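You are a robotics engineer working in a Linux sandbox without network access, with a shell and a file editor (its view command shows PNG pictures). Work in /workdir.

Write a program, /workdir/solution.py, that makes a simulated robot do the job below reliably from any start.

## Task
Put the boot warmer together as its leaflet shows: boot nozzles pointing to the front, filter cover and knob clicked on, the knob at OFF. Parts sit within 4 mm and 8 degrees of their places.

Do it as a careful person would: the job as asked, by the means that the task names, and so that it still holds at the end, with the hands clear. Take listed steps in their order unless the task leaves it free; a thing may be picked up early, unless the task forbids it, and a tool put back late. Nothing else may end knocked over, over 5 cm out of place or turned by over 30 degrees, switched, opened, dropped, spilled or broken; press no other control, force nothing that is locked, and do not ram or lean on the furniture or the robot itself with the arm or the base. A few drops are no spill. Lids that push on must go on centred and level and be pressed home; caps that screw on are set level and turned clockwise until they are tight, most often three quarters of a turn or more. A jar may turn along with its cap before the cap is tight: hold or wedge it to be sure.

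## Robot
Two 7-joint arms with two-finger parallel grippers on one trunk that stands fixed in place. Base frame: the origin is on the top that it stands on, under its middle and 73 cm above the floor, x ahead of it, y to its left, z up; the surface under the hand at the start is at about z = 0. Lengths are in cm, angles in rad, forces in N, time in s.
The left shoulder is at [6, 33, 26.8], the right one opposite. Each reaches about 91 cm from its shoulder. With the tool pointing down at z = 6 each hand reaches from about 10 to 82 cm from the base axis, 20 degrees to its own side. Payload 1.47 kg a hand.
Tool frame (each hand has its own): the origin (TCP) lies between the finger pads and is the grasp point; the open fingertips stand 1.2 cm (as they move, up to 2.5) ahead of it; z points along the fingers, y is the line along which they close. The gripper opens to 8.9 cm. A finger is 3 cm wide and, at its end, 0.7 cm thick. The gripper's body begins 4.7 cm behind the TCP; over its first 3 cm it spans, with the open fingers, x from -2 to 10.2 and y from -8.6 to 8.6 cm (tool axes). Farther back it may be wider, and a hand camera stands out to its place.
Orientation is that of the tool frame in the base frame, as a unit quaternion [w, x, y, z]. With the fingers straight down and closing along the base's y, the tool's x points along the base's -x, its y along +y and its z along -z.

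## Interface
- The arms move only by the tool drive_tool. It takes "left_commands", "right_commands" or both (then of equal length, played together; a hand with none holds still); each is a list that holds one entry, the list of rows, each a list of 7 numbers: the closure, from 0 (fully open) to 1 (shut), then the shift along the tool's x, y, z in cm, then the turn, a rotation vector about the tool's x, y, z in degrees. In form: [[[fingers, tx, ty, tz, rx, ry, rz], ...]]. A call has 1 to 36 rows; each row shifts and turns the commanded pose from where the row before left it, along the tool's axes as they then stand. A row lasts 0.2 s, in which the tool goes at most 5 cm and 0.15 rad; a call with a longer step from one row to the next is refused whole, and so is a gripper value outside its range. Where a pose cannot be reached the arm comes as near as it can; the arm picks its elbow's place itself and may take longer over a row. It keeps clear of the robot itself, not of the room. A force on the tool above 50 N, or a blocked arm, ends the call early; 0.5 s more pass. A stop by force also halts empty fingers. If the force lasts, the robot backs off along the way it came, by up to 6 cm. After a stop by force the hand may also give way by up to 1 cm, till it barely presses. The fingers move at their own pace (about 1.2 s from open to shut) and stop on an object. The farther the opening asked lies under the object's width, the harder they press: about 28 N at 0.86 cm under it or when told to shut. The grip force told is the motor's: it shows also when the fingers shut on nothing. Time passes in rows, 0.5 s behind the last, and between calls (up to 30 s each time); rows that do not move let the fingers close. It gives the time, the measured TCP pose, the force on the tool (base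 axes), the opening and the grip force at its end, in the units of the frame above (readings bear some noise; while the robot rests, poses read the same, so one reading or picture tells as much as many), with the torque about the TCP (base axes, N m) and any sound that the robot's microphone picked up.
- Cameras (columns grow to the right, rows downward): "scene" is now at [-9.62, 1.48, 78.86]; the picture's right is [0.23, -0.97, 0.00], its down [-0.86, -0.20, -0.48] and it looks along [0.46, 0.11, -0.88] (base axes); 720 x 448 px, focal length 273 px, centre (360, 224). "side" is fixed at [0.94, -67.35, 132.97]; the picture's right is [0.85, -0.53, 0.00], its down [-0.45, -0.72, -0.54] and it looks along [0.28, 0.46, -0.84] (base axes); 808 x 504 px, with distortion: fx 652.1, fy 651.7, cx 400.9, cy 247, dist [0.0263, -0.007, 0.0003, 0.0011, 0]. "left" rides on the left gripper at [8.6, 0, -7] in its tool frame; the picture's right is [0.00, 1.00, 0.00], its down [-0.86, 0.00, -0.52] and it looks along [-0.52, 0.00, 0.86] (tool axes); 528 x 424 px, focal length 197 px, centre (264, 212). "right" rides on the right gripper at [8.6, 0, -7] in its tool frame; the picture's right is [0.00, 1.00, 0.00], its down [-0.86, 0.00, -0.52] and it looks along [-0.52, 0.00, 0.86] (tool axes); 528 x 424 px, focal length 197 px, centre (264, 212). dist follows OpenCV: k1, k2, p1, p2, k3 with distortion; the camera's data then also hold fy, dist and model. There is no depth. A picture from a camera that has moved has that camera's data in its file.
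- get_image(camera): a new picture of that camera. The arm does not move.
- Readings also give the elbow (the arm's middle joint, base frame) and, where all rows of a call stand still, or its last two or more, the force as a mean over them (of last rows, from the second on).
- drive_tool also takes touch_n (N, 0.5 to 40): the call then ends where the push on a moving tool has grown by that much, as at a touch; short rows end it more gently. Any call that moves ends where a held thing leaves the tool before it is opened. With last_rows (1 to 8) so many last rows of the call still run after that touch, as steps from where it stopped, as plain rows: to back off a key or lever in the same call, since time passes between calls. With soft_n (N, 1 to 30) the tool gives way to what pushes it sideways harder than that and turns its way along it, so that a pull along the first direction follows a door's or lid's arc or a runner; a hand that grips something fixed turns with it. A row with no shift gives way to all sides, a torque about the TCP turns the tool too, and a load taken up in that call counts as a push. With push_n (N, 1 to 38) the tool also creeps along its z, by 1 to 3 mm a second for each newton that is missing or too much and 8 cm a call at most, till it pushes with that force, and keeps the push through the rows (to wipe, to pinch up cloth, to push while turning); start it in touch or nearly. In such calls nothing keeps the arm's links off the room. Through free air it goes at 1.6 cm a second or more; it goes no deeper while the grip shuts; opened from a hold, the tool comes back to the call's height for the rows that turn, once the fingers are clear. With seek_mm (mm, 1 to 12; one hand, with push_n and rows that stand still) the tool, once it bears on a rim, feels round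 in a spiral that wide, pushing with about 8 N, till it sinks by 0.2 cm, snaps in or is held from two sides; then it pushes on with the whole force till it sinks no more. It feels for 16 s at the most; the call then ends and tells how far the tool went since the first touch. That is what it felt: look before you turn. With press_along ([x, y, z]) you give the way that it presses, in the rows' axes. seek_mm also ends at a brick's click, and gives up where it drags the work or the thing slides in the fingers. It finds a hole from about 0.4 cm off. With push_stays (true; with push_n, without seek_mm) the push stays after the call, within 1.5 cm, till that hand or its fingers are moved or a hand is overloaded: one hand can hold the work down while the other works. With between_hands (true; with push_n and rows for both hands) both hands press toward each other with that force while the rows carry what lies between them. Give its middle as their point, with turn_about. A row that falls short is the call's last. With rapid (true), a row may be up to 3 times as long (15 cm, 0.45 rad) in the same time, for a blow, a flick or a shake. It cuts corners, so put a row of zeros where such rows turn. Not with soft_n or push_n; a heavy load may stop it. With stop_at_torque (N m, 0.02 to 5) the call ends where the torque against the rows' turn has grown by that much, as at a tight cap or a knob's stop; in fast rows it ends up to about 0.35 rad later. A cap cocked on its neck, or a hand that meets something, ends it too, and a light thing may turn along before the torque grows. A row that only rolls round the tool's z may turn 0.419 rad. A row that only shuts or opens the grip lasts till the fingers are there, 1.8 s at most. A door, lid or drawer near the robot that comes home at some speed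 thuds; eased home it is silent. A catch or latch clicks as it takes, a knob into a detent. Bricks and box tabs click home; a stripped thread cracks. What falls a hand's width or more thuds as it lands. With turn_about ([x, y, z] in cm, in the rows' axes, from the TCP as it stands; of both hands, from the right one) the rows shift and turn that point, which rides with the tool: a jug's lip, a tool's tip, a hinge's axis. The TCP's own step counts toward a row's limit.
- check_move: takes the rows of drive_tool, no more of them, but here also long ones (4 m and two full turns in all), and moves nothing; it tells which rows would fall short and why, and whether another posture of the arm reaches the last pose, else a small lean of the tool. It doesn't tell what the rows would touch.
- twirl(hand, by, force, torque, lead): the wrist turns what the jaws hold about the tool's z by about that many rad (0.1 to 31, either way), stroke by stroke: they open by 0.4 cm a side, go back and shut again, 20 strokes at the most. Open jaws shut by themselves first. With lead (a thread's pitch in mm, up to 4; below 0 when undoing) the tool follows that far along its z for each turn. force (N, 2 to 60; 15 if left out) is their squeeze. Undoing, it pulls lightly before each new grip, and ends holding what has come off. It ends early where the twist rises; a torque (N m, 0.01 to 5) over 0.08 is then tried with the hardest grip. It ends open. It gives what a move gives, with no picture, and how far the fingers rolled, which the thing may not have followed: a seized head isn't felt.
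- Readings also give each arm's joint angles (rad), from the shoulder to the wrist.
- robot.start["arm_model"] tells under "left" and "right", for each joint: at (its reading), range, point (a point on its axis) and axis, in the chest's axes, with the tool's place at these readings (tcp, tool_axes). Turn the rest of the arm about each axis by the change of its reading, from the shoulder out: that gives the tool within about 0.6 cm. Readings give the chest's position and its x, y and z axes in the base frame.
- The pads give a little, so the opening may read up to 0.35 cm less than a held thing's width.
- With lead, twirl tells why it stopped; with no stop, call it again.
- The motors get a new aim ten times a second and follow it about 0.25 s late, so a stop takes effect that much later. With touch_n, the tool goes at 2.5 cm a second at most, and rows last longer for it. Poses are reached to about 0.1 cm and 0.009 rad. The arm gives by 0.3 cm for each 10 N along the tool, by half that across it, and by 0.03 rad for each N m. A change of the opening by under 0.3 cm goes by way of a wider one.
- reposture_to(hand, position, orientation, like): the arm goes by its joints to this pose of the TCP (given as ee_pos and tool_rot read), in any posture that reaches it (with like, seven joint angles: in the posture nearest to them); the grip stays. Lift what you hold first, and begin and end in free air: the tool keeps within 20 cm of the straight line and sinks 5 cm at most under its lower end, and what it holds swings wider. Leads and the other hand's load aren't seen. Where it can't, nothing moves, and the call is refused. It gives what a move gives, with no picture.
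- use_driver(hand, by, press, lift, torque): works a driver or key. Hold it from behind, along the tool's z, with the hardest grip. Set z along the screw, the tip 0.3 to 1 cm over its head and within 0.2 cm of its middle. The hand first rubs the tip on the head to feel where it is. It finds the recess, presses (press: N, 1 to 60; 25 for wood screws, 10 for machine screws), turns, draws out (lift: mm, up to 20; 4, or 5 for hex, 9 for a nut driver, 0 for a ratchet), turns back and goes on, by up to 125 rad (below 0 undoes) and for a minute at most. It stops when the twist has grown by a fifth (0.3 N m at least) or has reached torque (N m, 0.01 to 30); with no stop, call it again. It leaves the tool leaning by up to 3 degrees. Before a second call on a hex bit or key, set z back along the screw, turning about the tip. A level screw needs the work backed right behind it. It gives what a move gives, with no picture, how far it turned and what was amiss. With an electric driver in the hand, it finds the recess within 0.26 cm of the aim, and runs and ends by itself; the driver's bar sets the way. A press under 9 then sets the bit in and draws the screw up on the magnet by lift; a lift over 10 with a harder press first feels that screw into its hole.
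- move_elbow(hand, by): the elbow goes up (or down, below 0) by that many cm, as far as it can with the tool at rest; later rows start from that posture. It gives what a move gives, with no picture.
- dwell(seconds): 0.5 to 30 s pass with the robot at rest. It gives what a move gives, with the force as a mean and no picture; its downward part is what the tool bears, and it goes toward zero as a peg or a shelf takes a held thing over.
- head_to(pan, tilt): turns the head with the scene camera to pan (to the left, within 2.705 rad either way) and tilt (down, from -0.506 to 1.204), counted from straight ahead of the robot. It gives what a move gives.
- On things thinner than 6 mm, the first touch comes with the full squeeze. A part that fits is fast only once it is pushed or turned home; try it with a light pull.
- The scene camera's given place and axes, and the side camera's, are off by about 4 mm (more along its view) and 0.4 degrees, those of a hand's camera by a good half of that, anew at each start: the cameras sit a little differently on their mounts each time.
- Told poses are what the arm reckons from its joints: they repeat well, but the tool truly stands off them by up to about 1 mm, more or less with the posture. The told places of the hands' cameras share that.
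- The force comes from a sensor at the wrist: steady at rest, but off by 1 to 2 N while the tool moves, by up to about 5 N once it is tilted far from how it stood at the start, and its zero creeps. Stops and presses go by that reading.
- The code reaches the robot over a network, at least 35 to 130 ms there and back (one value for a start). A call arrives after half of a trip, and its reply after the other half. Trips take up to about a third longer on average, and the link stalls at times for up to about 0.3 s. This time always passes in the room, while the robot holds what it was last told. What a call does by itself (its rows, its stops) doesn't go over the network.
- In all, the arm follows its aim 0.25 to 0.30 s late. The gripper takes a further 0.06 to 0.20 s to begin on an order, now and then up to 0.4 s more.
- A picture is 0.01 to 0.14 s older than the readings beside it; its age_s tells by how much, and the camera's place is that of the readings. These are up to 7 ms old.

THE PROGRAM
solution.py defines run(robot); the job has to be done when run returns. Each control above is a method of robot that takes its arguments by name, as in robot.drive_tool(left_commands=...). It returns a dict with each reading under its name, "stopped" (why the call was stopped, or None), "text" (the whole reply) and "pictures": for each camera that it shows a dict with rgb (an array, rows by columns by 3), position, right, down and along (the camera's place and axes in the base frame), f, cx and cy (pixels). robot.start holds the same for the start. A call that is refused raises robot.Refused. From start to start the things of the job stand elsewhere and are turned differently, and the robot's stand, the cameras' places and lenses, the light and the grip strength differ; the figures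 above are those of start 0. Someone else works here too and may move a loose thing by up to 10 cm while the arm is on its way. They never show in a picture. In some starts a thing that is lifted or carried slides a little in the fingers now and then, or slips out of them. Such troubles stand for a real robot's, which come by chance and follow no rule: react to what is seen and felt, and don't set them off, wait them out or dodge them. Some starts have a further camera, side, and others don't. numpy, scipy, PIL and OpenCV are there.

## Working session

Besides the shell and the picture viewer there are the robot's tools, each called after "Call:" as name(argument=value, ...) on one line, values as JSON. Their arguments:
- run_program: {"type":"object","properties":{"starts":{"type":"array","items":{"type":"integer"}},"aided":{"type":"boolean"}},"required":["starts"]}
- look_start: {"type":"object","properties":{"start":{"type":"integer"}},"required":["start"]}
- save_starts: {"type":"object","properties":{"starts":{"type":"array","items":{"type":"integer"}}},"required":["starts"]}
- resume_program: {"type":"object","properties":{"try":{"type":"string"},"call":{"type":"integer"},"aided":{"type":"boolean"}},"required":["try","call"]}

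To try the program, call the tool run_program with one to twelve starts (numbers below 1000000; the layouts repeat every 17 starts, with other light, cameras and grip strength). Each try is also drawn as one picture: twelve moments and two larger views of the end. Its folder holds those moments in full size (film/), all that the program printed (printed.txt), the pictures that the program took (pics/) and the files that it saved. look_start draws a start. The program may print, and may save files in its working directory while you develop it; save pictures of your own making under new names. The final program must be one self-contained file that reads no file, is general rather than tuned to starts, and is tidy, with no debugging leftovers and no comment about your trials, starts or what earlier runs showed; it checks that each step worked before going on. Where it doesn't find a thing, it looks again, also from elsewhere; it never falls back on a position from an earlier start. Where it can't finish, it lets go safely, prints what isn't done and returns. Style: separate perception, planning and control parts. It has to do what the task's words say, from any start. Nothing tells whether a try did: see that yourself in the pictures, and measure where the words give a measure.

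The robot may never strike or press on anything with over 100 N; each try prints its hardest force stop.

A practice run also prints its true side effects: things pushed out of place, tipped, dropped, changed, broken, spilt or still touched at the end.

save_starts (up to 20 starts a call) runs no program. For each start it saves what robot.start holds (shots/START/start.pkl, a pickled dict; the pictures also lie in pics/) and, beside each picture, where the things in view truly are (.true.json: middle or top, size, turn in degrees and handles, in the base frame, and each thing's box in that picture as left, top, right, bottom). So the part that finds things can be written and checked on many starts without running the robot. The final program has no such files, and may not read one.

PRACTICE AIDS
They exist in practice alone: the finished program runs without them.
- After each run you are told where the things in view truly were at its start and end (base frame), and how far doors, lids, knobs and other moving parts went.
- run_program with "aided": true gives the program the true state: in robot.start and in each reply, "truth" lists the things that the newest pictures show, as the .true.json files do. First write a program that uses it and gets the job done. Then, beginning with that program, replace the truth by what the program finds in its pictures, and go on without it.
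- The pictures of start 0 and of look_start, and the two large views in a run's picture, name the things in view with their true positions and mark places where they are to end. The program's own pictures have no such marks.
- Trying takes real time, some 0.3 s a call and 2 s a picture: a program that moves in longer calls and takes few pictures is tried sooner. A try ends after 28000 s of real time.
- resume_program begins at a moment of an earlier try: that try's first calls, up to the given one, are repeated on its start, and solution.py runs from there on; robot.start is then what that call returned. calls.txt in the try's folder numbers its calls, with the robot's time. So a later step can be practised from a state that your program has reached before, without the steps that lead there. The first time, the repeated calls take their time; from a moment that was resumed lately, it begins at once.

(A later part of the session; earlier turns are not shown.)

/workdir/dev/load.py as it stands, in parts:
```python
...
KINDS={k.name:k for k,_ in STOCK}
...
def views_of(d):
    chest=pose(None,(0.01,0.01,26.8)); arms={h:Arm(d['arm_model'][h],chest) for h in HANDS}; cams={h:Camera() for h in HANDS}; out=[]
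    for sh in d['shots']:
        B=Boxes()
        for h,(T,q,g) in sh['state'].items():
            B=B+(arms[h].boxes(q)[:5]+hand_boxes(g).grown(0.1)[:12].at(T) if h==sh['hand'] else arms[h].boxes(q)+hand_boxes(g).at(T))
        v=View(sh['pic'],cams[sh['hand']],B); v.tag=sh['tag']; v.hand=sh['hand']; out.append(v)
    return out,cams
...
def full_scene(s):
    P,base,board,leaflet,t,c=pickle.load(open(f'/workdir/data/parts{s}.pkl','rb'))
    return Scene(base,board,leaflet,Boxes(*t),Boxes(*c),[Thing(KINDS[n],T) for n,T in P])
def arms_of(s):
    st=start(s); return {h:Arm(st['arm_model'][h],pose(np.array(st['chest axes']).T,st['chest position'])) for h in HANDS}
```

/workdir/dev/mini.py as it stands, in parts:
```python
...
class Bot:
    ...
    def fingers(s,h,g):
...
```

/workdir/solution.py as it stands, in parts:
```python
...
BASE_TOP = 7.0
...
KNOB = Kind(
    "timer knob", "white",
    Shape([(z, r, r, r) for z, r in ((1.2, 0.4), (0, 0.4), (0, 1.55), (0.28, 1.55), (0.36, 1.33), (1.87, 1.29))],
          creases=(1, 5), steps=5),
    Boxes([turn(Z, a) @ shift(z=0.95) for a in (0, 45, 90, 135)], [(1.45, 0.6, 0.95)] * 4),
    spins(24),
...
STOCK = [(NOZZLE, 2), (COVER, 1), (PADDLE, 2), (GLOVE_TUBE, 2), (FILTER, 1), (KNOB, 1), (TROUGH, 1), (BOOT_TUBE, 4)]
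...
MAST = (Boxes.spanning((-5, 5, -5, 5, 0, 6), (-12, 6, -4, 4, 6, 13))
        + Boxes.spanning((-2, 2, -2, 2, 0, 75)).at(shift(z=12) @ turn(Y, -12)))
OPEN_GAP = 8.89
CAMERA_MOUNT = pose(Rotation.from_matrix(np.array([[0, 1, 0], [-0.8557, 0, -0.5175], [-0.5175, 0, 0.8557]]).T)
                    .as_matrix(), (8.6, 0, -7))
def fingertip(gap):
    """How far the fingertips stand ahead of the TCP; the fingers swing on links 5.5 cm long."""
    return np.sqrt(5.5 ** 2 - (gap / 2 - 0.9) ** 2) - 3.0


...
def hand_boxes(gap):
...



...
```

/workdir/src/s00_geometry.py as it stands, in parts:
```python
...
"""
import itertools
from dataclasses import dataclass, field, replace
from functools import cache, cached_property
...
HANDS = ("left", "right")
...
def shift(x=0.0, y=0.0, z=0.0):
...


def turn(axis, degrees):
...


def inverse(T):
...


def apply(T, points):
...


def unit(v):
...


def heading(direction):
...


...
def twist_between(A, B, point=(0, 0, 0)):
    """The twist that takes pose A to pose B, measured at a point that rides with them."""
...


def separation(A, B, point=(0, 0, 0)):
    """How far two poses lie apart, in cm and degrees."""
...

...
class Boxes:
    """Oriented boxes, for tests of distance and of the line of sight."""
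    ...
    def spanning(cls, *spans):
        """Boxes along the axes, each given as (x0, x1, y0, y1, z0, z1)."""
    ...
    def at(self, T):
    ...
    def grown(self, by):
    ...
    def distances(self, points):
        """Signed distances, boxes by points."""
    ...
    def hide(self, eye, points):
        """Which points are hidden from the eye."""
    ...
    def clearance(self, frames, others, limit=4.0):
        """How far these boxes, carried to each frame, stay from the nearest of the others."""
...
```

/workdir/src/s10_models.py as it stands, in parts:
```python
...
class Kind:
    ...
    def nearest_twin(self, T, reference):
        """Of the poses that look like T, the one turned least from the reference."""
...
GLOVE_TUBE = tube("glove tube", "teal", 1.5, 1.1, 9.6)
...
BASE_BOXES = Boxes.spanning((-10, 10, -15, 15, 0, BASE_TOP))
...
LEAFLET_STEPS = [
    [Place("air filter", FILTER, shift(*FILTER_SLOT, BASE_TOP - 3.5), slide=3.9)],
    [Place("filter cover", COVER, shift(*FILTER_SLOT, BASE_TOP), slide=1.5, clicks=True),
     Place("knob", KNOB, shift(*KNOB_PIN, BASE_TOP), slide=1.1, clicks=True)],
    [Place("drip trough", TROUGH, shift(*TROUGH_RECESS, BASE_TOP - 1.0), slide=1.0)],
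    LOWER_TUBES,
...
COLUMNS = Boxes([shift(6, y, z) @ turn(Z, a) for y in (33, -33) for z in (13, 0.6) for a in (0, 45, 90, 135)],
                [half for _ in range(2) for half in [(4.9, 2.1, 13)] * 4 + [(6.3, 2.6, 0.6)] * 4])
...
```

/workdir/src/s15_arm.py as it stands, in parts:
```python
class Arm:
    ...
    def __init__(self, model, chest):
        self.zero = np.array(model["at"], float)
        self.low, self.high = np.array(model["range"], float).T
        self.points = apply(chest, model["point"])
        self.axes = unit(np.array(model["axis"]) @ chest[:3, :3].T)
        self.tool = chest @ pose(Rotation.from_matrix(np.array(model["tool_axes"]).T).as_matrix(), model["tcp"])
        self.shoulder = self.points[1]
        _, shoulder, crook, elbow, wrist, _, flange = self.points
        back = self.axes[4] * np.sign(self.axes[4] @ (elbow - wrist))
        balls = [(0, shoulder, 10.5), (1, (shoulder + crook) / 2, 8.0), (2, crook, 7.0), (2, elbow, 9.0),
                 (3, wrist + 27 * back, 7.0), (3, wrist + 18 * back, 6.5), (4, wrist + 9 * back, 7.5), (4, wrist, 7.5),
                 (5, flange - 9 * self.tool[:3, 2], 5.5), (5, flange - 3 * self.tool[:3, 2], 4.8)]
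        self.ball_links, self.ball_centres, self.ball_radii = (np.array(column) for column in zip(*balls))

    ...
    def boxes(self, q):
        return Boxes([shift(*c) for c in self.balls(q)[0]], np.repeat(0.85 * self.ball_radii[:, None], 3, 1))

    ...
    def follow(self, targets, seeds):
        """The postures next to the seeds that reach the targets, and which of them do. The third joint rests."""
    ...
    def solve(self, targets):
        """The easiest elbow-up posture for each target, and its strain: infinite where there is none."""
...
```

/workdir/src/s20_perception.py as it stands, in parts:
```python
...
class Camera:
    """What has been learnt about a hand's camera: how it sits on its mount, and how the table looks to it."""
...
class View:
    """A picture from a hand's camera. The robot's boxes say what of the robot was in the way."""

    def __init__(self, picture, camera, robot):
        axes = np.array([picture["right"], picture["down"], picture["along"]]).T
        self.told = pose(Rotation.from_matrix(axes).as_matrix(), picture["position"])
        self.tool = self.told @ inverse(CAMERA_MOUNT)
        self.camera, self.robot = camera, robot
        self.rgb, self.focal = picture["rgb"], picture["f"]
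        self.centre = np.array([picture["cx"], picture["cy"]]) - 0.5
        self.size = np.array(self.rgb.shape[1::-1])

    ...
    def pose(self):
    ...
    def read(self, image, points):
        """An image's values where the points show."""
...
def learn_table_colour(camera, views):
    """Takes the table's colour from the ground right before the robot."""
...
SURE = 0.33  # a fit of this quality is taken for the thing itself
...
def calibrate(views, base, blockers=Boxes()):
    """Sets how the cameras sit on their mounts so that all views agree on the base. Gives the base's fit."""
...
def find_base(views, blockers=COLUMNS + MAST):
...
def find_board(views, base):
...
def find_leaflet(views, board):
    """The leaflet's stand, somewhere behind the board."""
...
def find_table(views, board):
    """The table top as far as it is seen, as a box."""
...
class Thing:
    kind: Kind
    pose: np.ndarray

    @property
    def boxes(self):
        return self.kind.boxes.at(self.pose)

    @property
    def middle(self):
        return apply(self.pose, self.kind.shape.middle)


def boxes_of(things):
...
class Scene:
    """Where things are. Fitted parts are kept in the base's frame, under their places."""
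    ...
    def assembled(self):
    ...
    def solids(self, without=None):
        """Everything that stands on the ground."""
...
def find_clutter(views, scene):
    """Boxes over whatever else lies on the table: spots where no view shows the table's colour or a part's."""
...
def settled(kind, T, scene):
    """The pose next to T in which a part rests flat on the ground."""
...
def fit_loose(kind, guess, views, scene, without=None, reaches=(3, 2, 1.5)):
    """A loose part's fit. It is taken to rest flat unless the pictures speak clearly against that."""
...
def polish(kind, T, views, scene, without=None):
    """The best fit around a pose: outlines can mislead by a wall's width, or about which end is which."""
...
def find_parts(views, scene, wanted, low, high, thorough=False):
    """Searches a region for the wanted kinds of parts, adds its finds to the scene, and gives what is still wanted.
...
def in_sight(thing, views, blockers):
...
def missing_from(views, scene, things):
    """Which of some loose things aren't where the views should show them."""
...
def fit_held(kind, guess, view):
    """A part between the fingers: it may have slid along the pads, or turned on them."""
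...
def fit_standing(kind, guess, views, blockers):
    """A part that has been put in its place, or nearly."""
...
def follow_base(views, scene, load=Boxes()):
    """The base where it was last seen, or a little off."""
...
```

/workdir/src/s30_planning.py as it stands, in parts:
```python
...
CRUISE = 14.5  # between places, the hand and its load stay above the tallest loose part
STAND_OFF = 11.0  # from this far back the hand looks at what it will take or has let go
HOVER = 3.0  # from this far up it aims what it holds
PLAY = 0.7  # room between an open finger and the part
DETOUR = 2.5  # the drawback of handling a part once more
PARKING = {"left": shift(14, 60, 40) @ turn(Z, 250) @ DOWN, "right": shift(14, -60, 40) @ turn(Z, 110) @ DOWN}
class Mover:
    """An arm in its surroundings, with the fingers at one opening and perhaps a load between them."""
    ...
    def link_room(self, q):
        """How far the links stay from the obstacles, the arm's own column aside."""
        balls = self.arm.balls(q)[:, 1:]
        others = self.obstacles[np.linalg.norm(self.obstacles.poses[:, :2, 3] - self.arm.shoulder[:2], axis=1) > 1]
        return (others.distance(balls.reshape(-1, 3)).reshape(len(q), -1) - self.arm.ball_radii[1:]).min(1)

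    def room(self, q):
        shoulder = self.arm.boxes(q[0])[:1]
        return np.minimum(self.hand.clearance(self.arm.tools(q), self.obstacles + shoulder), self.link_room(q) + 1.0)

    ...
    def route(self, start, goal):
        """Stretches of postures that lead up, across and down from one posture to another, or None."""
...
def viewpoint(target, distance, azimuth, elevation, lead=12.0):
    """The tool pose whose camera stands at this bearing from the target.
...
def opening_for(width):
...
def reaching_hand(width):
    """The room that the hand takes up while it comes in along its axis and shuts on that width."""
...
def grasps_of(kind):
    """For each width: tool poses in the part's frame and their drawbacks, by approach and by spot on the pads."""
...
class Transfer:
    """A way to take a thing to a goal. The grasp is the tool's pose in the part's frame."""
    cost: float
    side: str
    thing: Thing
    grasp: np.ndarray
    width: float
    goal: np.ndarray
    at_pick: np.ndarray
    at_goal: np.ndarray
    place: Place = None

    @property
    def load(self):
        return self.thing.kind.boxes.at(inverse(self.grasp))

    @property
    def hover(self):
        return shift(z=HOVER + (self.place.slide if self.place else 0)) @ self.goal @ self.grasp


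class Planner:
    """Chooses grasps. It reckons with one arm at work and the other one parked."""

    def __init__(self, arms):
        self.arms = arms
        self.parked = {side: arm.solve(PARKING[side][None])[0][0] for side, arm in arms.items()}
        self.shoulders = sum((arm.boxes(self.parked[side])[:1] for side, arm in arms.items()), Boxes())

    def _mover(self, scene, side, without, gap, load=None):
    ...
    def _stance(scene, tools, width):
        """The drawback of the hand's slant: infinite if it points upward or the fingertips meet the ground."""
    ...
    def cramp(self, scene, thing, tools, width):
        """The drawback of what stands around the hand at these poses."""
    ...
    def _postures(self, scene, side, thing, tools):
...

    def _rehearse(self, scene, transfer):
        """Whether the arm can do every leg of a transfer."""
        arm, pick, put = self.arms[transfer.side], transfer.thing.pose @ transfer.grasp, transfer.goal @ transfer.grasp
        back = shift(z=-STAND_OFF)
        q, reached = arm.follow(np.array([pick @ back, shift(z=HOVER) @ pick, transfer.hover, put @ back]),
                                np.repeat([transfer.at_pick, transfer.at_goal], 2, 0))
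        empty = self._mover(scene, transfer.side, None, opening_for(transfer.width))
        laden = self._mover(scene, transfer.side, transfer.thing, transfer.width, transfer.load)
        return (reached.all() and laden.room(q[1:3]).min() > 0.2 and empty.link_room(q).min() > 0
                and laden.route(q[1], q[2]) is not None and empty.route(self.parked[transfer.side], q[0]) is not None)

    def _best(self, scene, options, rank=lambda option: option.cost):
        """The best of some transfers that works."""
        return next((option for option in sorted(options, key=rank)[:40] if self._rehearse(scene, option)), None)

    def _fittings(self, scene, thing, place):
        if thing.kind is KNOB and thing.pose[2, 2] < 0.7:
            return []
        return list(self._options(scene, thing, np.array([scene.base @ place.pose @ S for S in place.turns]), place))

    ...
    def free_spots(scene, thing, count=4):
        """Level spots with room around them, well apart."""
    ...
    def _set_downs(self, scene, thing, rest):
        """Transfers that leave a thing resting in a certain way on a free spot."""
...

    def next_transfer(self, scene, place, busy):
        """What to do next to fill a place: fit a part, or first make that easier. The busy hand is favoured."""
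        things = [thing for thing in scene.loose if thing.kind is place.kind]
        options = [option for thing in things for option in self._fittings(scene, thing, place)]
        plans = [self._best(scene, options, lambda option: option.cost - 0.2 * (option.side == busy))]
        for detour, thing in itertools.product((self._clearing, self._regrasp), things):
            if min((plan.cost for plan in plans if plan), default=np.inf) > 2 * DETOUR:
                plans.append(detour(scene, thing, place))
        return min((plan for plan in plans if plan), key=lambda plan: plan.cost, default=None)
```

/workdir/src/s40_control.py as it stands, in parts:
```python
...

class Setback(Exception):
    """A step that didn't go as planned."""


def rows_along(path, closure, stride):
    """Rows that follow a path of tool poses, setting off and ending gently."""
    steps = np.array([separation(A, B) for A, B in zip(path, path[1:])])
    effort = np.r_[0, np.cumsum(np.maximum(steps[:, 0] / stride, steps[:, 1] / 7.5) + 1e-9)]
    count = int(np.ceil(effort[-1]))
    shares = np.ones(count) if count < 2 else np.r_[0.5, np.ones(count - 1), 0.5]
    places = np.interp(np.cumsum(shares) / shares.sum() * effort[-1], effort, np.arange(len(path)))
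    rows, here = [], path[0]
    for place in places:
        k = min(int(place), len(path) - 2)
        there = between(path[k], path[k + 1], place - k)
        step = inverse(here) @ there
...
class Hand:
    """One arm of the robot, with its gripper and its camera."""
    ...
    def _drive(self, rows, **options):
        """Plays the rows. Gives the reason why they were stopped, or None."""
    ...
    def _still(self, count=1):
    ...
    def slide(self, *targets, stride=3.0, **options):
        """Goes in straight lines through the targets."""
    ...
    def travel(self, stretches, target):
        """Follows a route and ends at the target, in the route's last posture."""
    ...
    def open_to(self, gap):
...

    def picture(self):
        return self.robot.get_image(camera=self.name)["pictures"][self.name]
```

```bash
cd /workdir; cat > /tmp/a.py <<'E'
exec(open('/workdir/dev/load.py').read())
s=3; scene=full_scene(s); P=Planner(arms_of(s)); L,F=pickle.load(open(f'/tmp/stuck{s}.pkl','rb')); PL={p.name:p for st in LEAFLET_STEPS for p in st}
scene.loose=[Thing(KINDS[n],T) for n,T in L]; scene.fitted={PL[n]:Thing(PL[n].kind,T) for n,T in F}
th=[t for t in scene.loose if t.kind is GLOVE_TUBE][0]
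grasps,costs=grasps_of(GLOVE_TUBE)[3.0]; costs=costs+P._stance(scene,th.pose@grasps,3.0); u=np.isfinite(costs); costs[u]+=P.cramp(scene,th,th.pose@grasps[u],3.0)
for n in np.nonzero(np.isfinite(costs).any(1))[0]:
    T=th.pose@grasps[n,costs[n].argmin()]; out=[]
    for side in HANDS:
        q,st=P.arms[side].solve(T[None]); out.append((round(st[0],2),round(P._mover(scene,side,th,8).link_room(q)[0],1),q[0].round(1) if side=='right' else ''))
    print(T[:3,3].round(1),'z',T[:3,2].round(2),'x',T[:3,0].round(1),round(costs[n].min(),1),out)
o=P._set_downs(scene,th,GLOVE_TUBE.rests[1]); print(len(o),P.free_spots(scene,th))
print(P.arms['right'].low,P.arms['right'].high)
E
python /tmp/a.py
```

```text
0 [array([13.9 , 53.99,  0.  ]), array([61.9, 48. ,  0. ]), array([ 13.92, -14.01,   0.  ]), array([ 51.92, -40.  ,   0.  ])]
[-3.05 -2.02 -3.05 -0.05 -3.05 -1.66 -3.05] [3.05 2.06 3.05 3.16 3.05 3.11 3.05]
```

```bash
cd /workdir; cat > /tmp/a.py <<'E'
exec(open('/workdir/dev/load.py').read())
s=3; scene=full_scene(s); P=Planner(arms_of(s)); L,F=pickle.load(open(f'/tmp/stuck{s}.pkl','rb')); PL={p.name:p for st in LEAFLET_STEPS for p in st}
scene.loose=[Thing(KINDS[n],T) for n,T in L]; scene.fitted={PL[n]:Thing(PL[n].kind,T) for n,T in F}
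th=[t for t in scene.loose if t.kind is GLOVE_TUBE][0]
grasps,costs=grasps_of(GLOVE_TUBE)[3.0]; costs=costs+P._stance(scene,th.pose@grasps,3.0)
H=reaching_hand(3.0)
for n in np.nonzero(np.isfinite(costs).any(1))[0]:
    T=th.pose@grasps[n,costs[n].argmin()]
    p=apply(T,(0,0,1.9))
    if p[0]<15.5 or T[2,2]>-0.6 or T[0,2]>0.1: continue
    f=lambda B: round(H.clearance(T[None],B,3)[0],1)
    print(p.round(1),'z',T[:3,2].round(2),'x',T[:3,0].round(1),'col',f(COLUMNS),'sh',f(P.shoulders),'base',f(BASE_BOXES.at(scene.base)),'gr',f(scene.ground),'asm',f(boxes_of(scene.assembled())),'loose',f(boxes_of(t for t in scene.loose if t is not th)),'clut',f(scene.clutter),[P.arms[h].solve(T[None])[1].round(1) for h in HANDS])
E
python /tmp/a.py
```

```text
[16.4 25.4  1.5] z [ 0.  0. -1.] x [-1.   0.1 -0. ] col 0.3 sh -3.8 base 3.0 gr 1.0 asm 3.0 loose 2.6 clut 3.0 [array([inf]), array([0.1])]
[16.4 25.4  1.5] z [-0.26  0.02 -0.97] x [-1.   0.1  0.3] col 0.5 sh -3.3 base 2.7 gr 0.6 asm 3.0 loose 2.5 clut 3.0 [array([inf]), array([0.1])]
[16.4 25.4  1.5] z [-0.5   0.04 -0.87] x [-0.9  0.1  0.5] col 3.0 sh -1.4 base 0.3 gr 0.2 asm 0.9 loose 2.5 clut 3.0 [array([inf]), array([0.1])]
[16.7 25.3  1.8] z [-0.7   0.06 -0.71] x [-0.7  0.1  0.7] col 3.0 sh 1.2 base -1.9 gr 0.3 asm -1.6 loose 2.7 clut 3.0 [array([inf]), array([0.2])]
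[16.4 25.4  1.5] z [ 0.  0. -1.] x [ 1.  -0.1  0. ] col 2.0 sh -2.6 base 1.5 gr 1.0 asm 2.0 loose 2.6 clut 3.0 [array([inf]), array([0.])]
[16.4 25.4  1.5] z [-0.26  0.02 -0.97] x [ 1.  -0.1 -0.3] col 3.0 sh 1.6 base -1.4 gr 0.6 asm 1.5 loose 2.5 clut 3.0 [array([inf]), array([0.])]
[16.4 25.4  1.5] z [-0.5   0.04 -0.87] x [ 0.9 -0.1 -0.5] col 3.0 sh 3.0 base -4.5 gr 0.2 asm -2.5 loose 2.5 clut 3.0 [array([0.8]), array([0.1])]
[16.7 25.3  1.8] z [-0.7   0.06 -0.71] x [ 0.7 -0.1 -0.7] col 3.0 sh 3.0 base -4.8 gr -0.6 asm -2.2 loose 2.7 clut 3.0 [array([0.1]), array([0.1])]
[17.4 25.3  1.5] z [ 0.  0. -1.] x [-1.   0.1 -0. ] col 0.3 sh -3.7 base 3.0 gr 1.0 asm 3.0 loose 2.5 clut 3.0 [array([inf]), array([0.1])]
[17.4 25.3  1.5] z [-0.26  0.02 -0.97] x [-1.   0.1  0.3] col 1.1 sh -3.2 base 1.7 gr 0.6 asm 2.8 loose 2.5 clut 3.0 [array([inf]), array([0.1])]
[17.4 25.3  1.5] z [-0.5   0.04 -0.87] x [-0.9  0.1  0.5] col 3.0 sh -0.4 base -0.0 gr 0.2 asm 0.0 loose 2.5 clut 3.0 [array([inf]), array([0.1])]
[17.7 25.2  1.8] z [-0.7   0.06 -0.71] x [-0.7  0.1  0.7] col 3.0 sh 2.1 base -1.9 gr 0.3 asm -2.2 loose 3.0 clut 3.0 [array([inf]), array([0.2])]
[17.4 25.3  1.5] z [ 0.  0. -1.] x [ 1.  -0.1  0. ] col 3.0 sh -1.6 base 1.5 gr 1.0 asm 1.9 loose 2.5 clut 3.0 [array([inf]), array([0.])]
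[17.4 25.3  1.5] z [-0.26  0.02 -0.97] x [ 1.  -0.1 -0.3] col 3.0 sh 2.6 base -1.4 gr 0.6 asm 0.8 loose 2.5 clut 3.0 [array([inf]), array([0.])]
[17.4 25.3  1.5] z [-0.5   0.04 -0.87] x [ 0.9 -0.1 -0.5] col 3.0 sh 3.0 base -4.6 gr 0.2 asm -2.6 loose 2.5 clut 3.0 [array([0.7]), array([0.1])]
[17.7 25.2  1.8] z [-0.7   0.06 -0.71] x [ 0.7 -0.1 -0.7] col 3.0 sh 3.0 base -4.8 gr -0.6 asm -2.2 loose 3.0 clut 3.0 [array([0.]), array([0.1])]
```

```bash
cd /workdir; python - <<'E'
p='src/s30_planning.py'; s=open(p).read()
s=s.replace('''    place: Place = None

    @property
    def load(self):''','''    place: Place = None
    backs_out: bool = False

    @property
    def pick(self):
        return self.thing.pose @ self.grasp

    @property
    def lifted(self):
        """Where the route sets off: straight above the pick, or back along the fingers if something overhangs it."""
        return shift(z=LIFT) @ self.pick @ shift(z=-STAND_OFF * self.backs_out)

    @property
    def load(self):''')
s=s.replace("PLAY = 0.7  # room","LIFT = 4.5  # this takes a part out of any socket\nPLAY = 0.7  # room")
i=s.index('    def _rehearse(self'); j=s.index('    def _fittings(')
s=s[:i]+'''    def _rehearse(self, scene, transfer):
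        """Whether the arm can do every leg of a transfer."""
        arm, back = self.arms[transfer.side], shift(z=-STAND_OFF)
        stops = [transfer.pick @ back, shift(z=LIFT) @ transfer.pick, transfer.lifted,
                 transfer.hover, transfer.goal @ transfer.grasp @ back]
        q, reached = arm.follow(np.array(stops), np.repeat([transfer.at_pick, transfer.at_goal], (3, 2), 0))
        empty = self._mover(scene, transfer.side, None, opening_for(transfer.width))
        laden = self._mover(scene, transfer.side, transfer.thing, transfer.width, transfer.load)
        return (reached.all() and laden.room(np.r_[np.linspace(q[1], q[2], 5), q[3:4]]).min() > 0.2
                and empty.link_room(q).min() > 0 and laden.route(q[2], q[3]) is not None
                and empty.route(self.parked[transfer.side], q[0]) is not None)

    def _best(self, scene, options, rank=lambda option: option.cost):
        """The best of some transfers that works."""
        ways = (replace(option, backs_out=backs_out) for option in sorted(options, key=rank)[:30] for backs_out in (False, True))
        return next((way for way in ways if self._rehearse(scene, way)), None)

'''+s[j:]
s=s.replace('''    def next_transfer(self''','''    def put_aside(self, scene, transfer, joints):
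        """The same transfer with a new goal: a free spot, on which the part rests as it did before."""
        kind, side = transfer.thing.kind, transfer.side
        spots = [shift(*spot) @ turn(Z, yaw) @ shift(*-transfer.thing.middle) @ transfer.thing.pose
                 for spot in self.free_spots(scene, transfer.thing, 8) for yaw in range(0, 360, 30)]
        goals = np.array([settled(kind, T, scene) for T in spots]).reshape(-1, 4, 4)
        q, effort = self._postures(scene, side, None, goals @ transfer.grasp)
        effort += self.cramp(scene, None, shift(z=0.5) @ goals @ transfer.grasp, transfer.width)
        laden = self._mover(scene, side, None, transfer.width, transfer.load)
        for k in np.argsort(effort)[:np.isfinite(effort).sum()]:
            aside = replace(transfer, goal=goals[k], at_goal=q[k], place=None)
            above, reached = self.arms[side].follow(aside.hover[None], q[k])
            if reached[0] and laden.route(joints, above[0]) is not None:
                return aside
        return None

    def viewpoints(self, scene, point, sides, load=None, count=3):
        """A hand, and poses from which it sees a point from different sides. Earlier sides are favoured."""
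        tools = np.array([viewpoint(point, distance, azimuth, elevation) for distance in (27, 34)
                          for elevation in (58, 72) for azimuth in range(0, 360, 30)])
        sights = point - (tools @ CAMERA_MOUNT)[:, :3, 3]
        around = point + np.array([Z, 2 * X, -2 * X, 2 * Y, -2 * Y]) + Z
        blockers = scene.solids()[scene.solids().distances(point[None])[:, 0] > 2.5]
        hidden = np.array([blockers.hide(point - sight, around).mean() for sight in sights])
        tours = []
        for rank, side in enumerate(sides):
            mover = self._mover(scene, side, None, OPEN_GAP, load)
            q, strain = self.arms[side].solve(tools)
            high = np.array([apply(T, mover.outline)[:, 2].min() for T in tools]) > CRUISE - 1
            costs = np.where(high & (mover.room(q) > 2.5), strain + 2 * hidden + np.linalg.norm(sights, axis=1) / 20, np.inf)
            chosen, total = [], 0.5 * rank
            while len(chosen) < count and np.isfinite(costs.min()):
                chosen.append(costs.argmin())
                total += costs.min() - 10
                costs = costs + 4 * np.maximum(1 - np.linalg.norm(unit(sights) - unit(sights[chosen[-1]]), axis=1) / 0.7, 0)
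            tours.append((total, side, [tools[k] for k in sorted(chosen, key=lambda k: q[k, 6])]))
        return min(tours, key=lambda tour: tour[0])[1:]

    def next_transfer(self''')
s=s.replace("self.shoulders = sum((arm.boxes(self.parked[side])[:1] for side, arm in arms.items()), Boxes())","self.shoulders = sum((arm.housing for arm in arms.values()), Boxes())")
s=s.replace('''        shoulder = self.arm.boxes(q[0])[:1]
        return np.minimum(self.hand.clearance(self.arm.tools(q), self.obstacles + shoulder), self.link_room(q) + 1.0)''','''        return np.minimum(self.hand.clearance(self.arm.tools(q), self.obstacles + self.arm.housing), self.link_room(q) + 1.0)''')
open(p,'w').write(s)

p='src/s15_arm.py'; s=open(p).read()
s=s.replace('''        balls = [(0, shoulder, 10.5), (1, (shoulder''','''        self.housing = Boxes([shift(*shoulder) @ turn(Z, a) for a in range(0, 180, 30)], [(9.6, 2.6, 6.5)] * 6)
        balls = [(1, (shoulder''')
s=s.replace('''        return Boxes([shift(*c) for c in self.balls(q)[0]], np.repeat(0.85 * self.ball_radii[:, None], 3, 1))''','''        """Boxes over the links, from the wrist back, and over the shoulder's housing."""
        cubes = Boxes([shift(*c) for c in self.balls(q)[0]], np.repeat(0.85 * self.ball_radii[:, None], 3, 1))
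        return cubes[::-1] + self.housing''')
open(p,'w').write(s)
p='src/s30_planning.py'; s=open(p).read()
s=s.replace("balls = self.arm.balls(q)[:, 1:]","balls = self.arm.balls(q)").replace("self.arm.ball_radii[1:]","self.arm.ball_radii")
open(p,'w').write(s)

p='src/s20_perception.py'; s=open(p).read()
s=s.replace('''    def __init__(self, picture, camera, robot):''','''    def __init__(self, picture, camera, tool, robot):''')
s=s.replace('''        self.tool = self.told @ inverse(CAMERA_MOUNT)
        self.camera, self.robot = camera, robot''','''        self.camera, self.tool, self.robot = camera, tool, robot''')
open(p,'w').write(s)
p='dev/load.py'; s=open(p).read()
s=s.replace("arms[h].boxes(q)[:5]+","arms[h].boxes(q)[5:]+").replace("View(sh['pic'],cams[sh['hand']],B)","View(sh['pic'],cams[sh['hand']],sh['state'][sh['hand']][0],B)")
open(p,'w').write(s)

p='src/s40_control.py'; s=open(p).read()
s=s.replace('''    def picture(self):''','''    def grip(self):
        self.closure = 1.0
        self._drive(self._still())
        self._drive(self._still())

    def holds(self, width):
        return self.closure == 1.0 and -0.5 < self.gap - width < 0.4

    def press(self, force, **options):
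        """Pushes straight down with that force."""
        return self._drive(self._still(6), push_n=force, press_along=(-self.pose[2, :3]).tolist(), **options)

    def _weigh(self):
        self._drive(self._still(3))
        return self.force[2]

    def resists_pull(self):
        """Whether what the hand holds stays put under a light pull."""
        home = self.pose
        self.slide(shift(z=0.35) @ home, stride=0.2)
        pulled = self._weigh()
        self.slide(home, stride=0.2)
        return pulled

    def picture(self):''')
open(p,'w').write(s)
E
cat > src/s50_task.py <<'E'


# ======================================================================================
# The job
# ======================================================================================

# Until the room has been seen, the hands keep above this.
UNSEEN = COLUMNS + MAST + Boxes.spanning((5, 100, -120, 120, -5, 13), (58, 100, -120, 120, 0, 28))
TRIES = 8  # transfers and setbacks allowed for one place


class Job:
    """Looks, plans and acts, one part after the other. One hand is busy at a time while the other is parked."""

    def __init__(self, robot):
        self.hands = {side: Hand(robot, side) for side in HANDS}
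        self.cameras = {side: Camera() for side in HANDS}
        self.planner = Planner({side: hand.arm for side, hand in self.hands.items()})
        self.busy, self.scene, self.held = "right", None, None

    @property
    def hand(self):
        return self.hands[self.busy]

    @property
    def idle(self):
        return HANDS[self.busy == "left"]

    # ---- Moving ----

    def _idle_boxes(self):
        hand = self.hands[self.idle]
        return hand.arm.boxes(hand.joints) + hand_boxes(hand.gap).at(hand.pose)

    def go(self, target, near=None):
        """Takes the busy hand to a pose, in a posture near the given one or else in the easiest."""
        arm, scene = self.hand.arm, self.scene
        q, reached = arm.solve(target[None]) if near is None else arm.follow(target[None], near)
        room = scene.ground + scene.wall + scene.solids() if scene else UNSEEN
        mover = Mover(arm, room + self._idle_boxes(), self.hand.gap, self.held and self.held.load)
        usable = np.isfinite(reached[0]) if near is None else reached[0]
        stretches = mover.route(self.hand.joints, q[0]) if usable else None
        if stretches is None:
            raise NoWay(f"the {self.busy} hand finds no way")
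        self.hand.travel(stretches, target)

    def park(self):
        if separation(self.hand.pose, PARKING[self.busy])[0] > 2:
            self.go(PARKING[self.busy])

    def switch_to(self, side):
        if side != self.busy:
            self.park()
            self.busy = side

    # ---- Looking ----

    def view(self):
        hand = self.hand
        own = hand.arm.boxes(hand.joints)[5:] + hand_boxes(hand.gap)[:12].grown(0.1).at(hand.pose)
        return View(hand.picture(), self.cameras[self.busy], hand.pose, own + self._idle_boxes())

    def views_from(self, side, poses):
        """Pictures from those of the poses that the hand gets to."""
        self.switch_to(side)
        views = []
        for T in poses:
            with contextlib.suppress(NoWay):
                self.go(T)
                views.append(self.view())
        return views

    def views_around(self, point, count=3):
        sides = [self.busy] if self.held else [self.busy, self.idle]
        return self.views_from(*self.planner.viewpoints(self.scene, point, sides, self.held and self.held.load, count))

    def near_views(self, side, offset=0.0):
        sign = 1 if side == "left" else -1
        return self.views_from(side, [viewpoint(np.array([25, sign * (y + offset), 0]), 44, 0, 76, 18) for y in (54, 32, 10)])

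    def far_views(self, side, base, offset=0.0):
        sign = 1 if side == "left" else -1
        targets = [np.array([52, base[1, 3] + sign * (y + offset), 0]) for y in (10, 30, 50)]
        return self.views_from(side, [viewpoint(target, 43, 0, 77, 19) for target in targets])

    def base_views(self, side, base):
        sign = 1 if side == "left" else -1
        top = apply(base, BASE_TOP * Z)
        return self.views_from(side, [viewpoint(top, 27, sign * azimuth, 70) for azimuth in (-130, -50, 20, 90)])

    def survey(self):
        """Finds the base, sets the cameras by it, and maps the table."""
        for offset in (0, 8, -8):
            views = []
            for side in HANDS:
                views += self.near_views(side, offset)
                learn_table_colour(self.cameras[side], views)
            base = find_base(views)
            if base.quality > SURE:
                break
        else:
            raise Setback("the base isn't found")
        close, far = [], []
        for side in HANDS[::-1]:
            close += self.base_views(side, base.pose)
            far += self.far_views(side, base.pose)
        views += close + far
        base = calibrate(close, base.pose).pose
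        board = find_board(views, base).pose
        self.scene = Scene(base, board, find_leaflet(far, board)[0], find_table(views, board))
        self.scene.clutter = find_clutter(views, self.scene)
        self.search(views, *self.whole_table())
        self.scene.clutter = Boxes()
        self.scene.clutter = find_clutter(views, self.scene)

    def whole_table(self):
        x, y, _ = self.scene.base[:3, 3]
        return (x - 32, y - 70, 0.3), (x + 40, y + 66, 13)

    def unaccounted(self):
        """The kinds of the parts whose whereabouts aren't known."""
        known = [thing.kind for thing in self.scene.loose + self.scene.assembled()]
        return [kind for kind, count in STOCK for _ in range(count - known.count(kind))]

    def search(self, views, low, high):
        for thorough in (False, False, True):
            if self.unaccounted() and views:
                find_parts(views, self.scene, self.unaccounted(), low, (*high[:2], high[2] + 7 * thorough), thorough)

    def search_table(self, offset):
        views = [view for side in (self.busy, self.idle)
                 for view in self.near_views(side, offset) + self.far_views(side, self.scene.base, offset)]
        self.recheck(views, missing_from(views, self.scene, self.scene.loose))
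        self.search(views, *self.whole_table())

    def recheck(self, views, things):
        """Measures loose things anew, and forgets those that are gone."""
        for thing in things:
            found = polish(thing.kind, thing.pose, views, self.scene, thing)
            thing.pose, thing.inspected = found.pose, True
            if found.quality < SURE:
                self.scene.loose.remove(thing)

    def inspect(self, point):
        """Looks at a spot from several sides and brings the scene up to date there."""
        views = self.views_around(point)
        self.track_base(views)
        near = [thing for thing in self.scene.loose if np.linalg.norm((thing.middle - point)[:2]) < 16]
        self.recheck(views, [thing for thing in near if in_sight(thing, views, self.scene.solids(thing))])
        self.search(views, (*point[:2] - 22, 0.3), (*point[:2] + 22, 13))

    def track_base(self, views, load=Boxes()):
        """Follows the base if the views show enough of it. Tells whether it is where it was."""
        found = follow_base(views, self.scene, load)
        if found.points > 150 and found.quality > SURE:
            self.scene.base = found.pose
        return found.points <= 150 or found.quality > SURE

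    def refind_base(self):
        views = self.views_around(apply(self.scene.base, (BASE_TOP + 4) * Z))
        found = find_base(views) if views else None
        if not found or found.quality < SURE:
            raise Setback("the base isn't where it was")
        self.scene.base = found.pose
        self.track_base(views)

    # ---- Handling ----

    def confirm(self, thing, views):
        """Brings a thing's pose up to date, unless it has been moved."""
        found = polish(thing.kind, thing.pose, views, self.scene, thing)
        distance, angle = separation(found.pose, thing.pose, thing.kind.shape.middle)
        if found.quality < SURE or distance > 0.8 or angle > (25 if thing.kind is KNOB else 10):
            raise Setback(f"the {thing.kind.name} isn't as it was", thing.middle)
        thing.pose = found.pose

    def pick(self, transfer):
        self.switch_to(transfer.side)
        hand, thing, scene = self.hand, transfer.thing, self.scene
        hand.open_to(opening_for(transfer.width))
        self.go(transfer.pick @ shift(z=-STAND_OFF), transfer.at_pick)
        first = self.view()
        self.confirm(thing, [first])
        neighbours = [other for other in scene.loose if other is not thing and np.linalg.norm(other.middle - thing.middle) < 20]
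        for other in missing_from([first], scene, neighbours):
            raise Setback(f"the {other.kind.name} isn't as it was", other.middle)
        if hand.slide(transfer.pick @ shift(z=-transfer.clear_of_part)):
            raise Setback(f"something is in the way of the {thing.kind.name}", thing.middle)
        last = self.view()
        if fit_loose(thing.kind, thing.pose, [last], scene, thing).quality < 0.8 * SURE:
            raise Setback(f"the {thing.kind.name} isn't as it was", thing.middle)
        self.confirm(thing, [first, last])
        hand.slide(transfer.pick @ shift(z=-transfer.clear_of_part), transfer.pick, touch_n=8)
        if separation(hand.pose, transfer.pick)[0] > 0.4:
            raise Setback(f"the fingers met something by the {thing.kind.name}", thing.middle)
        hand.grip()
        if not hand.holds(transfer.width):
            raise Setback(f"the grip on the {thing.kind.name} failed", thing.middle)
        scene.loose.remove(thing)
        self.held = transfer
        if hand.slide(shift(z=LIFT) @ transfer.pick, stride=1.5) or transfer.backs_out and hand.slide(transfer.lifted):
            raise Setback(f"the {thing.kind.name} didn't come up", thing.middle)

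    def goal_seen(self, transfer, view, load):
        """Where the part has to go, by what the view shows of the base or the tube that takes it."""
        scene, place = self.scene, transfer.place
        if not self.track_base([view], load):
            self.refind_base()
        goal = scene.base @ place.pose
        if place.below:
            tube = scene.fitted[place.below]
            others = boxes_of(Thing(t.kind, scene.base @ t.pose) for t in scene.fitted.values() if t is not tube)
            found = fit_standing(tube.kind, scene.base @ tube.pose, [view], others + load + BASE_BOXES.at(scene.base))
            if found.quality > 0.8 * SURE:
                mouth = apply(found.pose, tube.kind.shape.vertices[:, 2].max() * Z)
                yaw = heading(tube.kind.nearest_twin(found.pose, goal)[:3, 0])
                goal = shift(*mouth[:2], goal[2, 3]) @ turn(Z, yaw)
        return max((goal @ S for S in place.turns), key=lambda T: np.sum(T[:3, :3] * transfer.goal[:3, :3]))

    def aim(self, transfer):
        """Brings the part over its goal, and corrects for how it really lies in the fingers."""
        kind = transfer.thing.kind
        for _ in range(4):
            self.go(transfer.hover, transfer.at_goal)
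            view = self.view()
            if not self.hand.holds(transfer.width):
                raise Setback(f"the {kind.name} slipped out", self.hand.pose[:3, 3])
            found = fit_held(kind, view.tool @ inverse(transfer.grasp), view)
            if found.quality > 0.8 * SURE:
                transfer.grasp = inverse(found.pose) @ view.tool
            if transfer.place:
                transfer.goal = self.goal_seen(transfer, view, transfer.load.at(view.tool))
            distance, angle = separation(view.tool, transfer.hover)
            if distance < 0.4 and angle < 3:
                return

    def insert(self, transfer):
        """Lowers the part into its place, feeling for the way in if it lands on a rim, and pushes it home."""
        hand, place, home = self.hand, transfer.place, transfer.goal @ transfer.grasp

        def height():
            return (hand.pose @ inverse(transfer.grasp))[2, 3] - transfer.goal[2, 3]

        hand.slide(shift(z=place.slide + 0.8) @ home, shift(z=-0.4) @ home, stride=0.5, touch_n=6)
        if height() > 0.35 and hand.holds(transfer.width):
            hand.press(10, seek_mm=4)
        if height() < place.slide - 0.4 and hand.holds(transfer.width):
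            hand.press(25 if place.clicks else 15)
        if not hand.holds(transfer.width):
            raise Setback(f"the {place.name} slipped out", home[:3, 3])
        if height() > 0.3:
            hand.slide(shift(z=HOVER + place.slide - height()) @ hand.pose, stride=1.5)
            return False
        hand.resists_pull()
        hand.press(25 if place.clicks else 15)
        return True

    def release(self, width):
        hand = self.hand
        hand.open_to(opening_for(width))
        self.held = None
        hand.slide(hand.pose @ shift(z=-STAND_OFF), stride=2.0)

    def set_down(self, transfer):
        self.aim(transfer)
        rest = transfer.goal @ transfer.grasp
        self.hand.slide(shift(z=1.0) @ rest, shift(z=-0.4) @ rest, stride=0.5, touch_n=4)
        self.release(transfer.width)
        thing = Thing(transfer.thing.kind, transfer.goal)
        self.scene.loose.append(thing)
        self.confirm(thing, [self.view()])

    def misfit(self, place, views):
        """How far a fitted part is from its place, as a share of what is allowed. Infinite if it isn't seen there."""
        scene, thing = self.scene, self.scene.fitted[place]
        others = boxes_of(Thing(t.kind, scene.base @ t.pose) for t in scene.fitted.values() if t is not thing)
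        found = fit_standing(place.kind, scene.base @ thing.pose, views, (others + BASE_BOXES.at(scene.base)).grown(-0.05))
        if found.quality < 0.8 * SURE:
            return np.inf
        thing.pose = inverse(scene.base) @ found.pose
        errors = [separation(place.pose @ S, thing.pose, place.kind.shape.middle) for S in place.turns]
        return min(max(distance / 0.4, angle / 8) for distance, angle in errors)

    def fit(self, transfer):
        place, scene = transfer.place, self.scene
        for _ in range(3):
            self.aim(transfer)
            if self.insert(transfer):
                break
        else:
            raise Setback(f"the {place.name} doesn't go in", transfer.goal[:3, 3])
        self.release(transfer.width)
        scene.fitted[place] = Thing(place.kind, inverse(scene.base) @ transfer.goal)
        views = [self.view()]
        self.track_base(views)
        if self.misfit(place, views) > 0.7:
            middle = apply(scene.base @ place.pose, place.kind.shape.middle)
            views = self.views_around(middle)
            self.track_base(views)
            if self.misfit(place, views) > 0.85:
                scene.loose.append(Thing(place.kind, scene.base @ scene.fitted.pop(place).pose))
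                raise Setback(f"the {place.name} isn't in its place", middle)

    # ---- The steps ----

    def recover(self, setback):
        """Empties the hand, gets it clear, and looks at where the trouble was."""
        hand, held = self.hand, self.held
        if held and hand.holds(held.width):
            aside = self.planner.put_aside(self.scene, held, hand.joints)
            if not aside:
                raise setback
            self.held = aside
            self.set_down(aside)
        else:
            self.release(held.width if held else max(hand.gap - PLAY, 3.0))
        self.inspect(hand.pose[:3, 3] * [1, 1, 0] if setback.where is None else setback.where)
        if self.unaccounted():
            self.search_table(0)

    def advance(self, place, attempt):
        """Does the next thing toward filling a place."""
        if not any(thing.kind is place.kind for thing in self.scene.loose):
            self.search_table(6 * (attempt % 3 - 1))
            return
        transfer = self.planner.next_transfer(self.scene, place, self.busy)
        doubtful = [thing for thing in self.scene.loose if not thing.inspected
                    and (thing is transfer.thing and thing.pose[2, 2] < 0.998 if transfer else thing.kind is place.kind)]
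        if doubtful:
            doubtful[0].inspected = True
            self.inspect(doubtful[0].middle)
        elif not transfer:
            raise Stuck(f"there is no way to take the {place.kind.name}")
        else:
            self.pick(transfer)
            self.fit(transfer) if transfer.place else self.set_down(transfer)

    def fill(self, place):
        setback = None
        for attempt in range(TRIES):
            try:
                if setback:
                    setback, cause = None, setback
                    self.recover(cause)
                self.advance(place, attempt)
            except Setback as trouble:
                print(f"Setback: {trouble}.")
                setback = trouble
            if place in self.scene.fitted:
                return
        raise Stuck(f"the {place.name} couldn't be fitted")

    def run(self):
        self.survey()
        for step in LEAFLET_STEPS:
            for place in step:
                self.fill(place)
        self.park()


def run(robot):
    job = Job(robot)
    try:
        job.run()
    except (Setback, Stuck) as trouble:
        print(f"Not done: {trouble}.")
E
python - <<'E'
p='/workdir/src/s40_control.py'; s=open(p).read()
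s=s.replace('''class Setback(Exception):
    """A step that didn't go as planned."""
''','''class Setback(Exception):
    """A step that didn't go as planned, and where that was."""

    def __init__(self, text, where=None):
        super().__init__(text)
        self.where = where


class NoWay(Setback):
    """A move that wasn't begun."""


class Stuck(Exception):
    """The job can't go on."""
''')
open(p,'w').write(s)
p='/workdir/src/s00_geometry.py'; s=open(p).read()
s=s.replace("import itertools\n","import contextlib\nimport itertools\n")
open(p,'w').write(s)
p='/workdir/src/s20_perception.py'; s=open(p).read()
s=s.replace('''    kind: Kind
    pose: np.ndarray

    @property
    def boxes''','''    kind: Kind
    pose: np.ndarray
    inspected: bool = False

    @property
    def boxes''')
open(p,'w').write(s)
p='/workdir/src/s30_planning.py'; s=open(p).read()
s=s.replace('''    @property
    def load(self):''','''    @property
    def clear_of_part(self):
        """How far back from the pick the fingertips are still short of the part."""
        skin = apply(inverse(self.grasp), self.thing.kind.skin)
        return min(fingertip(self.width) - skin[np.abs(skin[:, 0]) < 2.2, 2].min() + 2.0, STAND_OFF - 3)

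    @property
    def load(self):''')
open(p,'w').write(s)
E
cat > dev/debug.py <<'E'


# ---- development logging (not part of the final file) ----
import pickle as _pk, time as _tm, traceback as _tb
np.set_printoptions(precision=2, suppress=True, linewidth=200)
_LOG = open('log.txt', 'w'); _S = dict(n=0, truth=[], job=None, calls=0)
def _log(*a):
    print(*a, file=_LOG, flush=True)
def _slant(T): return round(float(np.degrees(np.arccos(np.clip(-T[2, 2], -1, 1)))))
def _terr(kind, T):
    c = apply(T, kind.shape.middle); tr = [t for t in _S['truth'] if t['name'] == kind.name]
    if not tr: return ''
    t = min(tr, key=lambda t: np.linalg.norm(t['centre'] - c))
    return f"err {c - t['centre']} yaw {heading(T[:3, 0]):.0f}/{t['yaw'] + 90:.0f} tilt {np.degrees(np.arccos(np.clip(T[2, 2], -1, 1))):.1f}/{t['tilt']}"
class _Robot:
    def __init__(self, robot): self._r = robot; self.start = robot.start; self.Refused = robot.Refused
    def __getattr__(self, name):
        f = getattr(self._r, name)
        def call(**k):
            r = f(**k); _S['calls'] += 1
            if name == 'get_image': _S['truth'] = r.get('truth', [])
            else:
                side = 'left' if 'left_commands' in k or k.get('hand') == 'left' else 'right'
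                opts = {a: b for a, b in k.items() if 'commands' not in a and a != 'press_along'}
                extra = {a: b for a, b in r.items() if 'sound' in a or 'went' in a or 'heard' in a}
                if opts or r['stopped'] or extra:
                    _log(f"    #{_S['calls']} t{r['time']:.0f} {name[:5]} {side[0]} {opts} pos {np.array(r[side + '_ee_pos'])} F {np.array(r[side + '_wrist_force'])} gap {r[side + '_finger_gap']} {extra or ''} {r['stopped'] or ''}")
                known = ('time', 'left', 'right', 'chest', 'head', 'stopped', 'truth')
                odd = [l for l in r['text'].split('\n') if l.strip() and not l.startswith(known)]
                if odd: _log('      text:', odd[:4])
            return r
        return call
def _wrap(owner, name, after=None, before=None):
    f = getattr(owner, name) if owner else globals()[name]
    def g(*a, **k):
        if before: before(*a, **k)
        t = _tm.time()
        r = f(*a, **k)
        if after: after(r, _tm.time() - t, *a, **k)
        return r
    if owner: setattr(owner, name, g)
    else: globals()[name] = g
def _state(scene):
    return scene and dict(base=scene.base, board=scene.board, leaflet=scene.leaflet, table=(scene.table.poses, scene.table.halves), clutter=(scene.clutter.poses, scene.clutter.halves),
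                loose=[(t.kind.name, t.pose) for t in scene.loose], fitted=[(p.name, t.pose) for p, t in scene.fitted.items()])
def _saveview(v, dt, job):
    v.n = _S['n']; _S['n'] += 1
    _pk.dump(dict(png=cv2.imencode('.png', v.rgb[:, :, ::-1])[1], told=v.told, focal=v.focal, centre=v.centre, tool=v.tool, robot=(v.robot.poses, v.robot.halves), side=job.busy, cam=(v.camera.correction, v.camera.table),
                  truth=_S['truth'], scene=_state(job.scene), joints=job.hand.joints, gap=job.hand.gap, held=job.held and (job.held.thing.kind.name, job.held.grasp)), open(f'v{v.n:03d}.pkl', 'wb'))
_wrap(Job, 'view', _saveview)
def _vs(views): return 'v' + ','.join(str(getattr(v, 'n', '?')) for v in views[:4])
def _plan(t, dt, P, scene, place, busy):
    _log(f"PLAN {place.name} #{_S['calls']} {dt:.0f}s:", t and f"{'' if t.place else 'DETOUR '}{t.side} {t.thing.kind.name} {t.thing.middle.round(1)} cost {t.cost:.1f} w {t.width} slant {_slant(t.pick)}/{_slant(t.goal @ t.grasp)} pt {apply(t.grasp, (0, 0, fingertip(t.width) - 0.6)).round(1)} goal {t.goal[:3, 3].round(1)} back {t.backs_out}")
_wrap(Planner, 'next_transfer', _plan)
_wrap(None, 'polish', lambda r, dt, kind, T, views, *a: _log(f"  polish {kind.name} {_vs(views)} at {apply(r.pose, kind.shape.middle).round(1)} q {r.quality:.2f} n {r.points:.0f} moved {np.round(separation(r.pose, T, kind.shape.middle), 2)}", _terr(kind, r.pose) if len(views) < 5 else ''))
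_wrap(None, 'fit_held', lambda r, dt, kind, T, v: _log(f"  held {kind.name} {_vs([v])} q {r.quality:.2f} n {r.points:.0f} in tool {v.tool[:3, :3].T @ twist_between(T, r.pose, kind.shape.middle)[:3]} {np.degrees(v.tool[:3, :3].T @ twist_between(T, r.pose)[3:]).round(1)}", _terr(kind, r.pose)))
_wrap(None, 'fit_standing', lambda r, dt, kind, T, views, b: _log(f"  standing {kind.name} {_vs(views)} q {r.quality:.2f} n {r.points:.0f} moved {twist_between(T, r.pose, kind.shape.middle)[:3]} {np.degrees(twist_between(T, r.pose)[3:]).round(1)}", _terr(kind, r.pose)))
_wrap(None, 'follow_base', lambda r, dt, views, scene, *a: _log(f"  base {_vs(views)} q {r.quality:.2f} n {r.points:.0f} at {r.pose[:3, 3]} {heading(r.pose[:3, 0]):.2f}", [t['centre'] for t in _S['truth'] if t['name'] == 'boot warmer base']))
_wrap(None, 'find_parts', lambda r, dt, views, scene, wanted, low, high, thorough=False: _log(f"  find_parts {_vs(views)} {dt:.0f}s thorough {thorough} wanted {len(wanted)} left {[k.name for k in r]}"))
_wrap(None, 'missing_from', lambda r, dt, views, scene, things: r and _log(f"  missing {_vs(views)} {[(t.kind.name, t.middle.round(1)) for t in r]}"))
_wrap(Job, 'misfit', lambda r, dt, job, place, views: _log(f"  misfit {place.name} {r:.2f}"))
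_wrap(Job, 'insert', lambda r, dt, job, t: _log(f"  inserted {r}"), lambda job, t: _log(f"  insert: home {(t.goal @ t.grasp)[:3, 3]}"))
_wrap(Hand, 'resists_pull', lambda r, dt, h: _log(f"  pull {r}"))
_wrap(Hand, 'grip', lambda r, dt, h: _log(f"  grip gap {h.gap} F {h.force}"))
_wrap(Job, 'recover', None, lambda job, s: _log(f"RECOVER #{_S['calls']} {s} {s.where}"))
_wrap(Job, 'inspect', None, lambda job, p: _log(f"INSPECT {p}"))
_run = run
def run(robot):
    t = _tm.time()
    try: _run(_Robot(robot))
    except Exception: print(_tb.format_exc())
    print(f"[{_S['calls']} calls, {_S['n']} views, {_tm.time() - t:.0f}s]")
E
cat > build.sh <<'E'
#!/bin/bash
cd /workdir
if [ "$1" = final ]; then cat src/s*.py > solution.py; else cat src/s*.py dev/debug.py > solution.py; fi
python -m py_compile solution.py && rm -rf __pycache__; wc -l solution.py
E
chmod +x build.sh; ./build.sh; timeout 300 python dev/t_plan.py 3
```

```text
2183 solution.py
== 3 55
  right upper boot tube: DETOUR l boot tube [63. 48.  2.] cost 6.7 w 4.2 slant 0/0 pt [0.  0.  3.8] -> [64. 56.  2.] axis [-0.7  0.7  0. ] 13s
  right upper boot tube: l boot tube [60. 60.  2.] cost 3.1 w 4.2 slant 45/45 pt [0.  0.  8.4] 1s
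  right glove tube: STUCK [15. 25.  1.] [ 1.  0. -0.]
  right glove paddle: DETOUR r glove paddle [ 61. -23.   1.] cost 10.4 w 5.2 slant 9/9 pt [0.  0.  6.4] -> [ 54. -53.   2.] axis [-0.  -1.  -0.1] 11s
  right glove paddle: r glove paddle [ 54. -58.   1.] cost 6.1 w 5.2 slant 36/60 pt [0.7 0.  4.7] 8s
```

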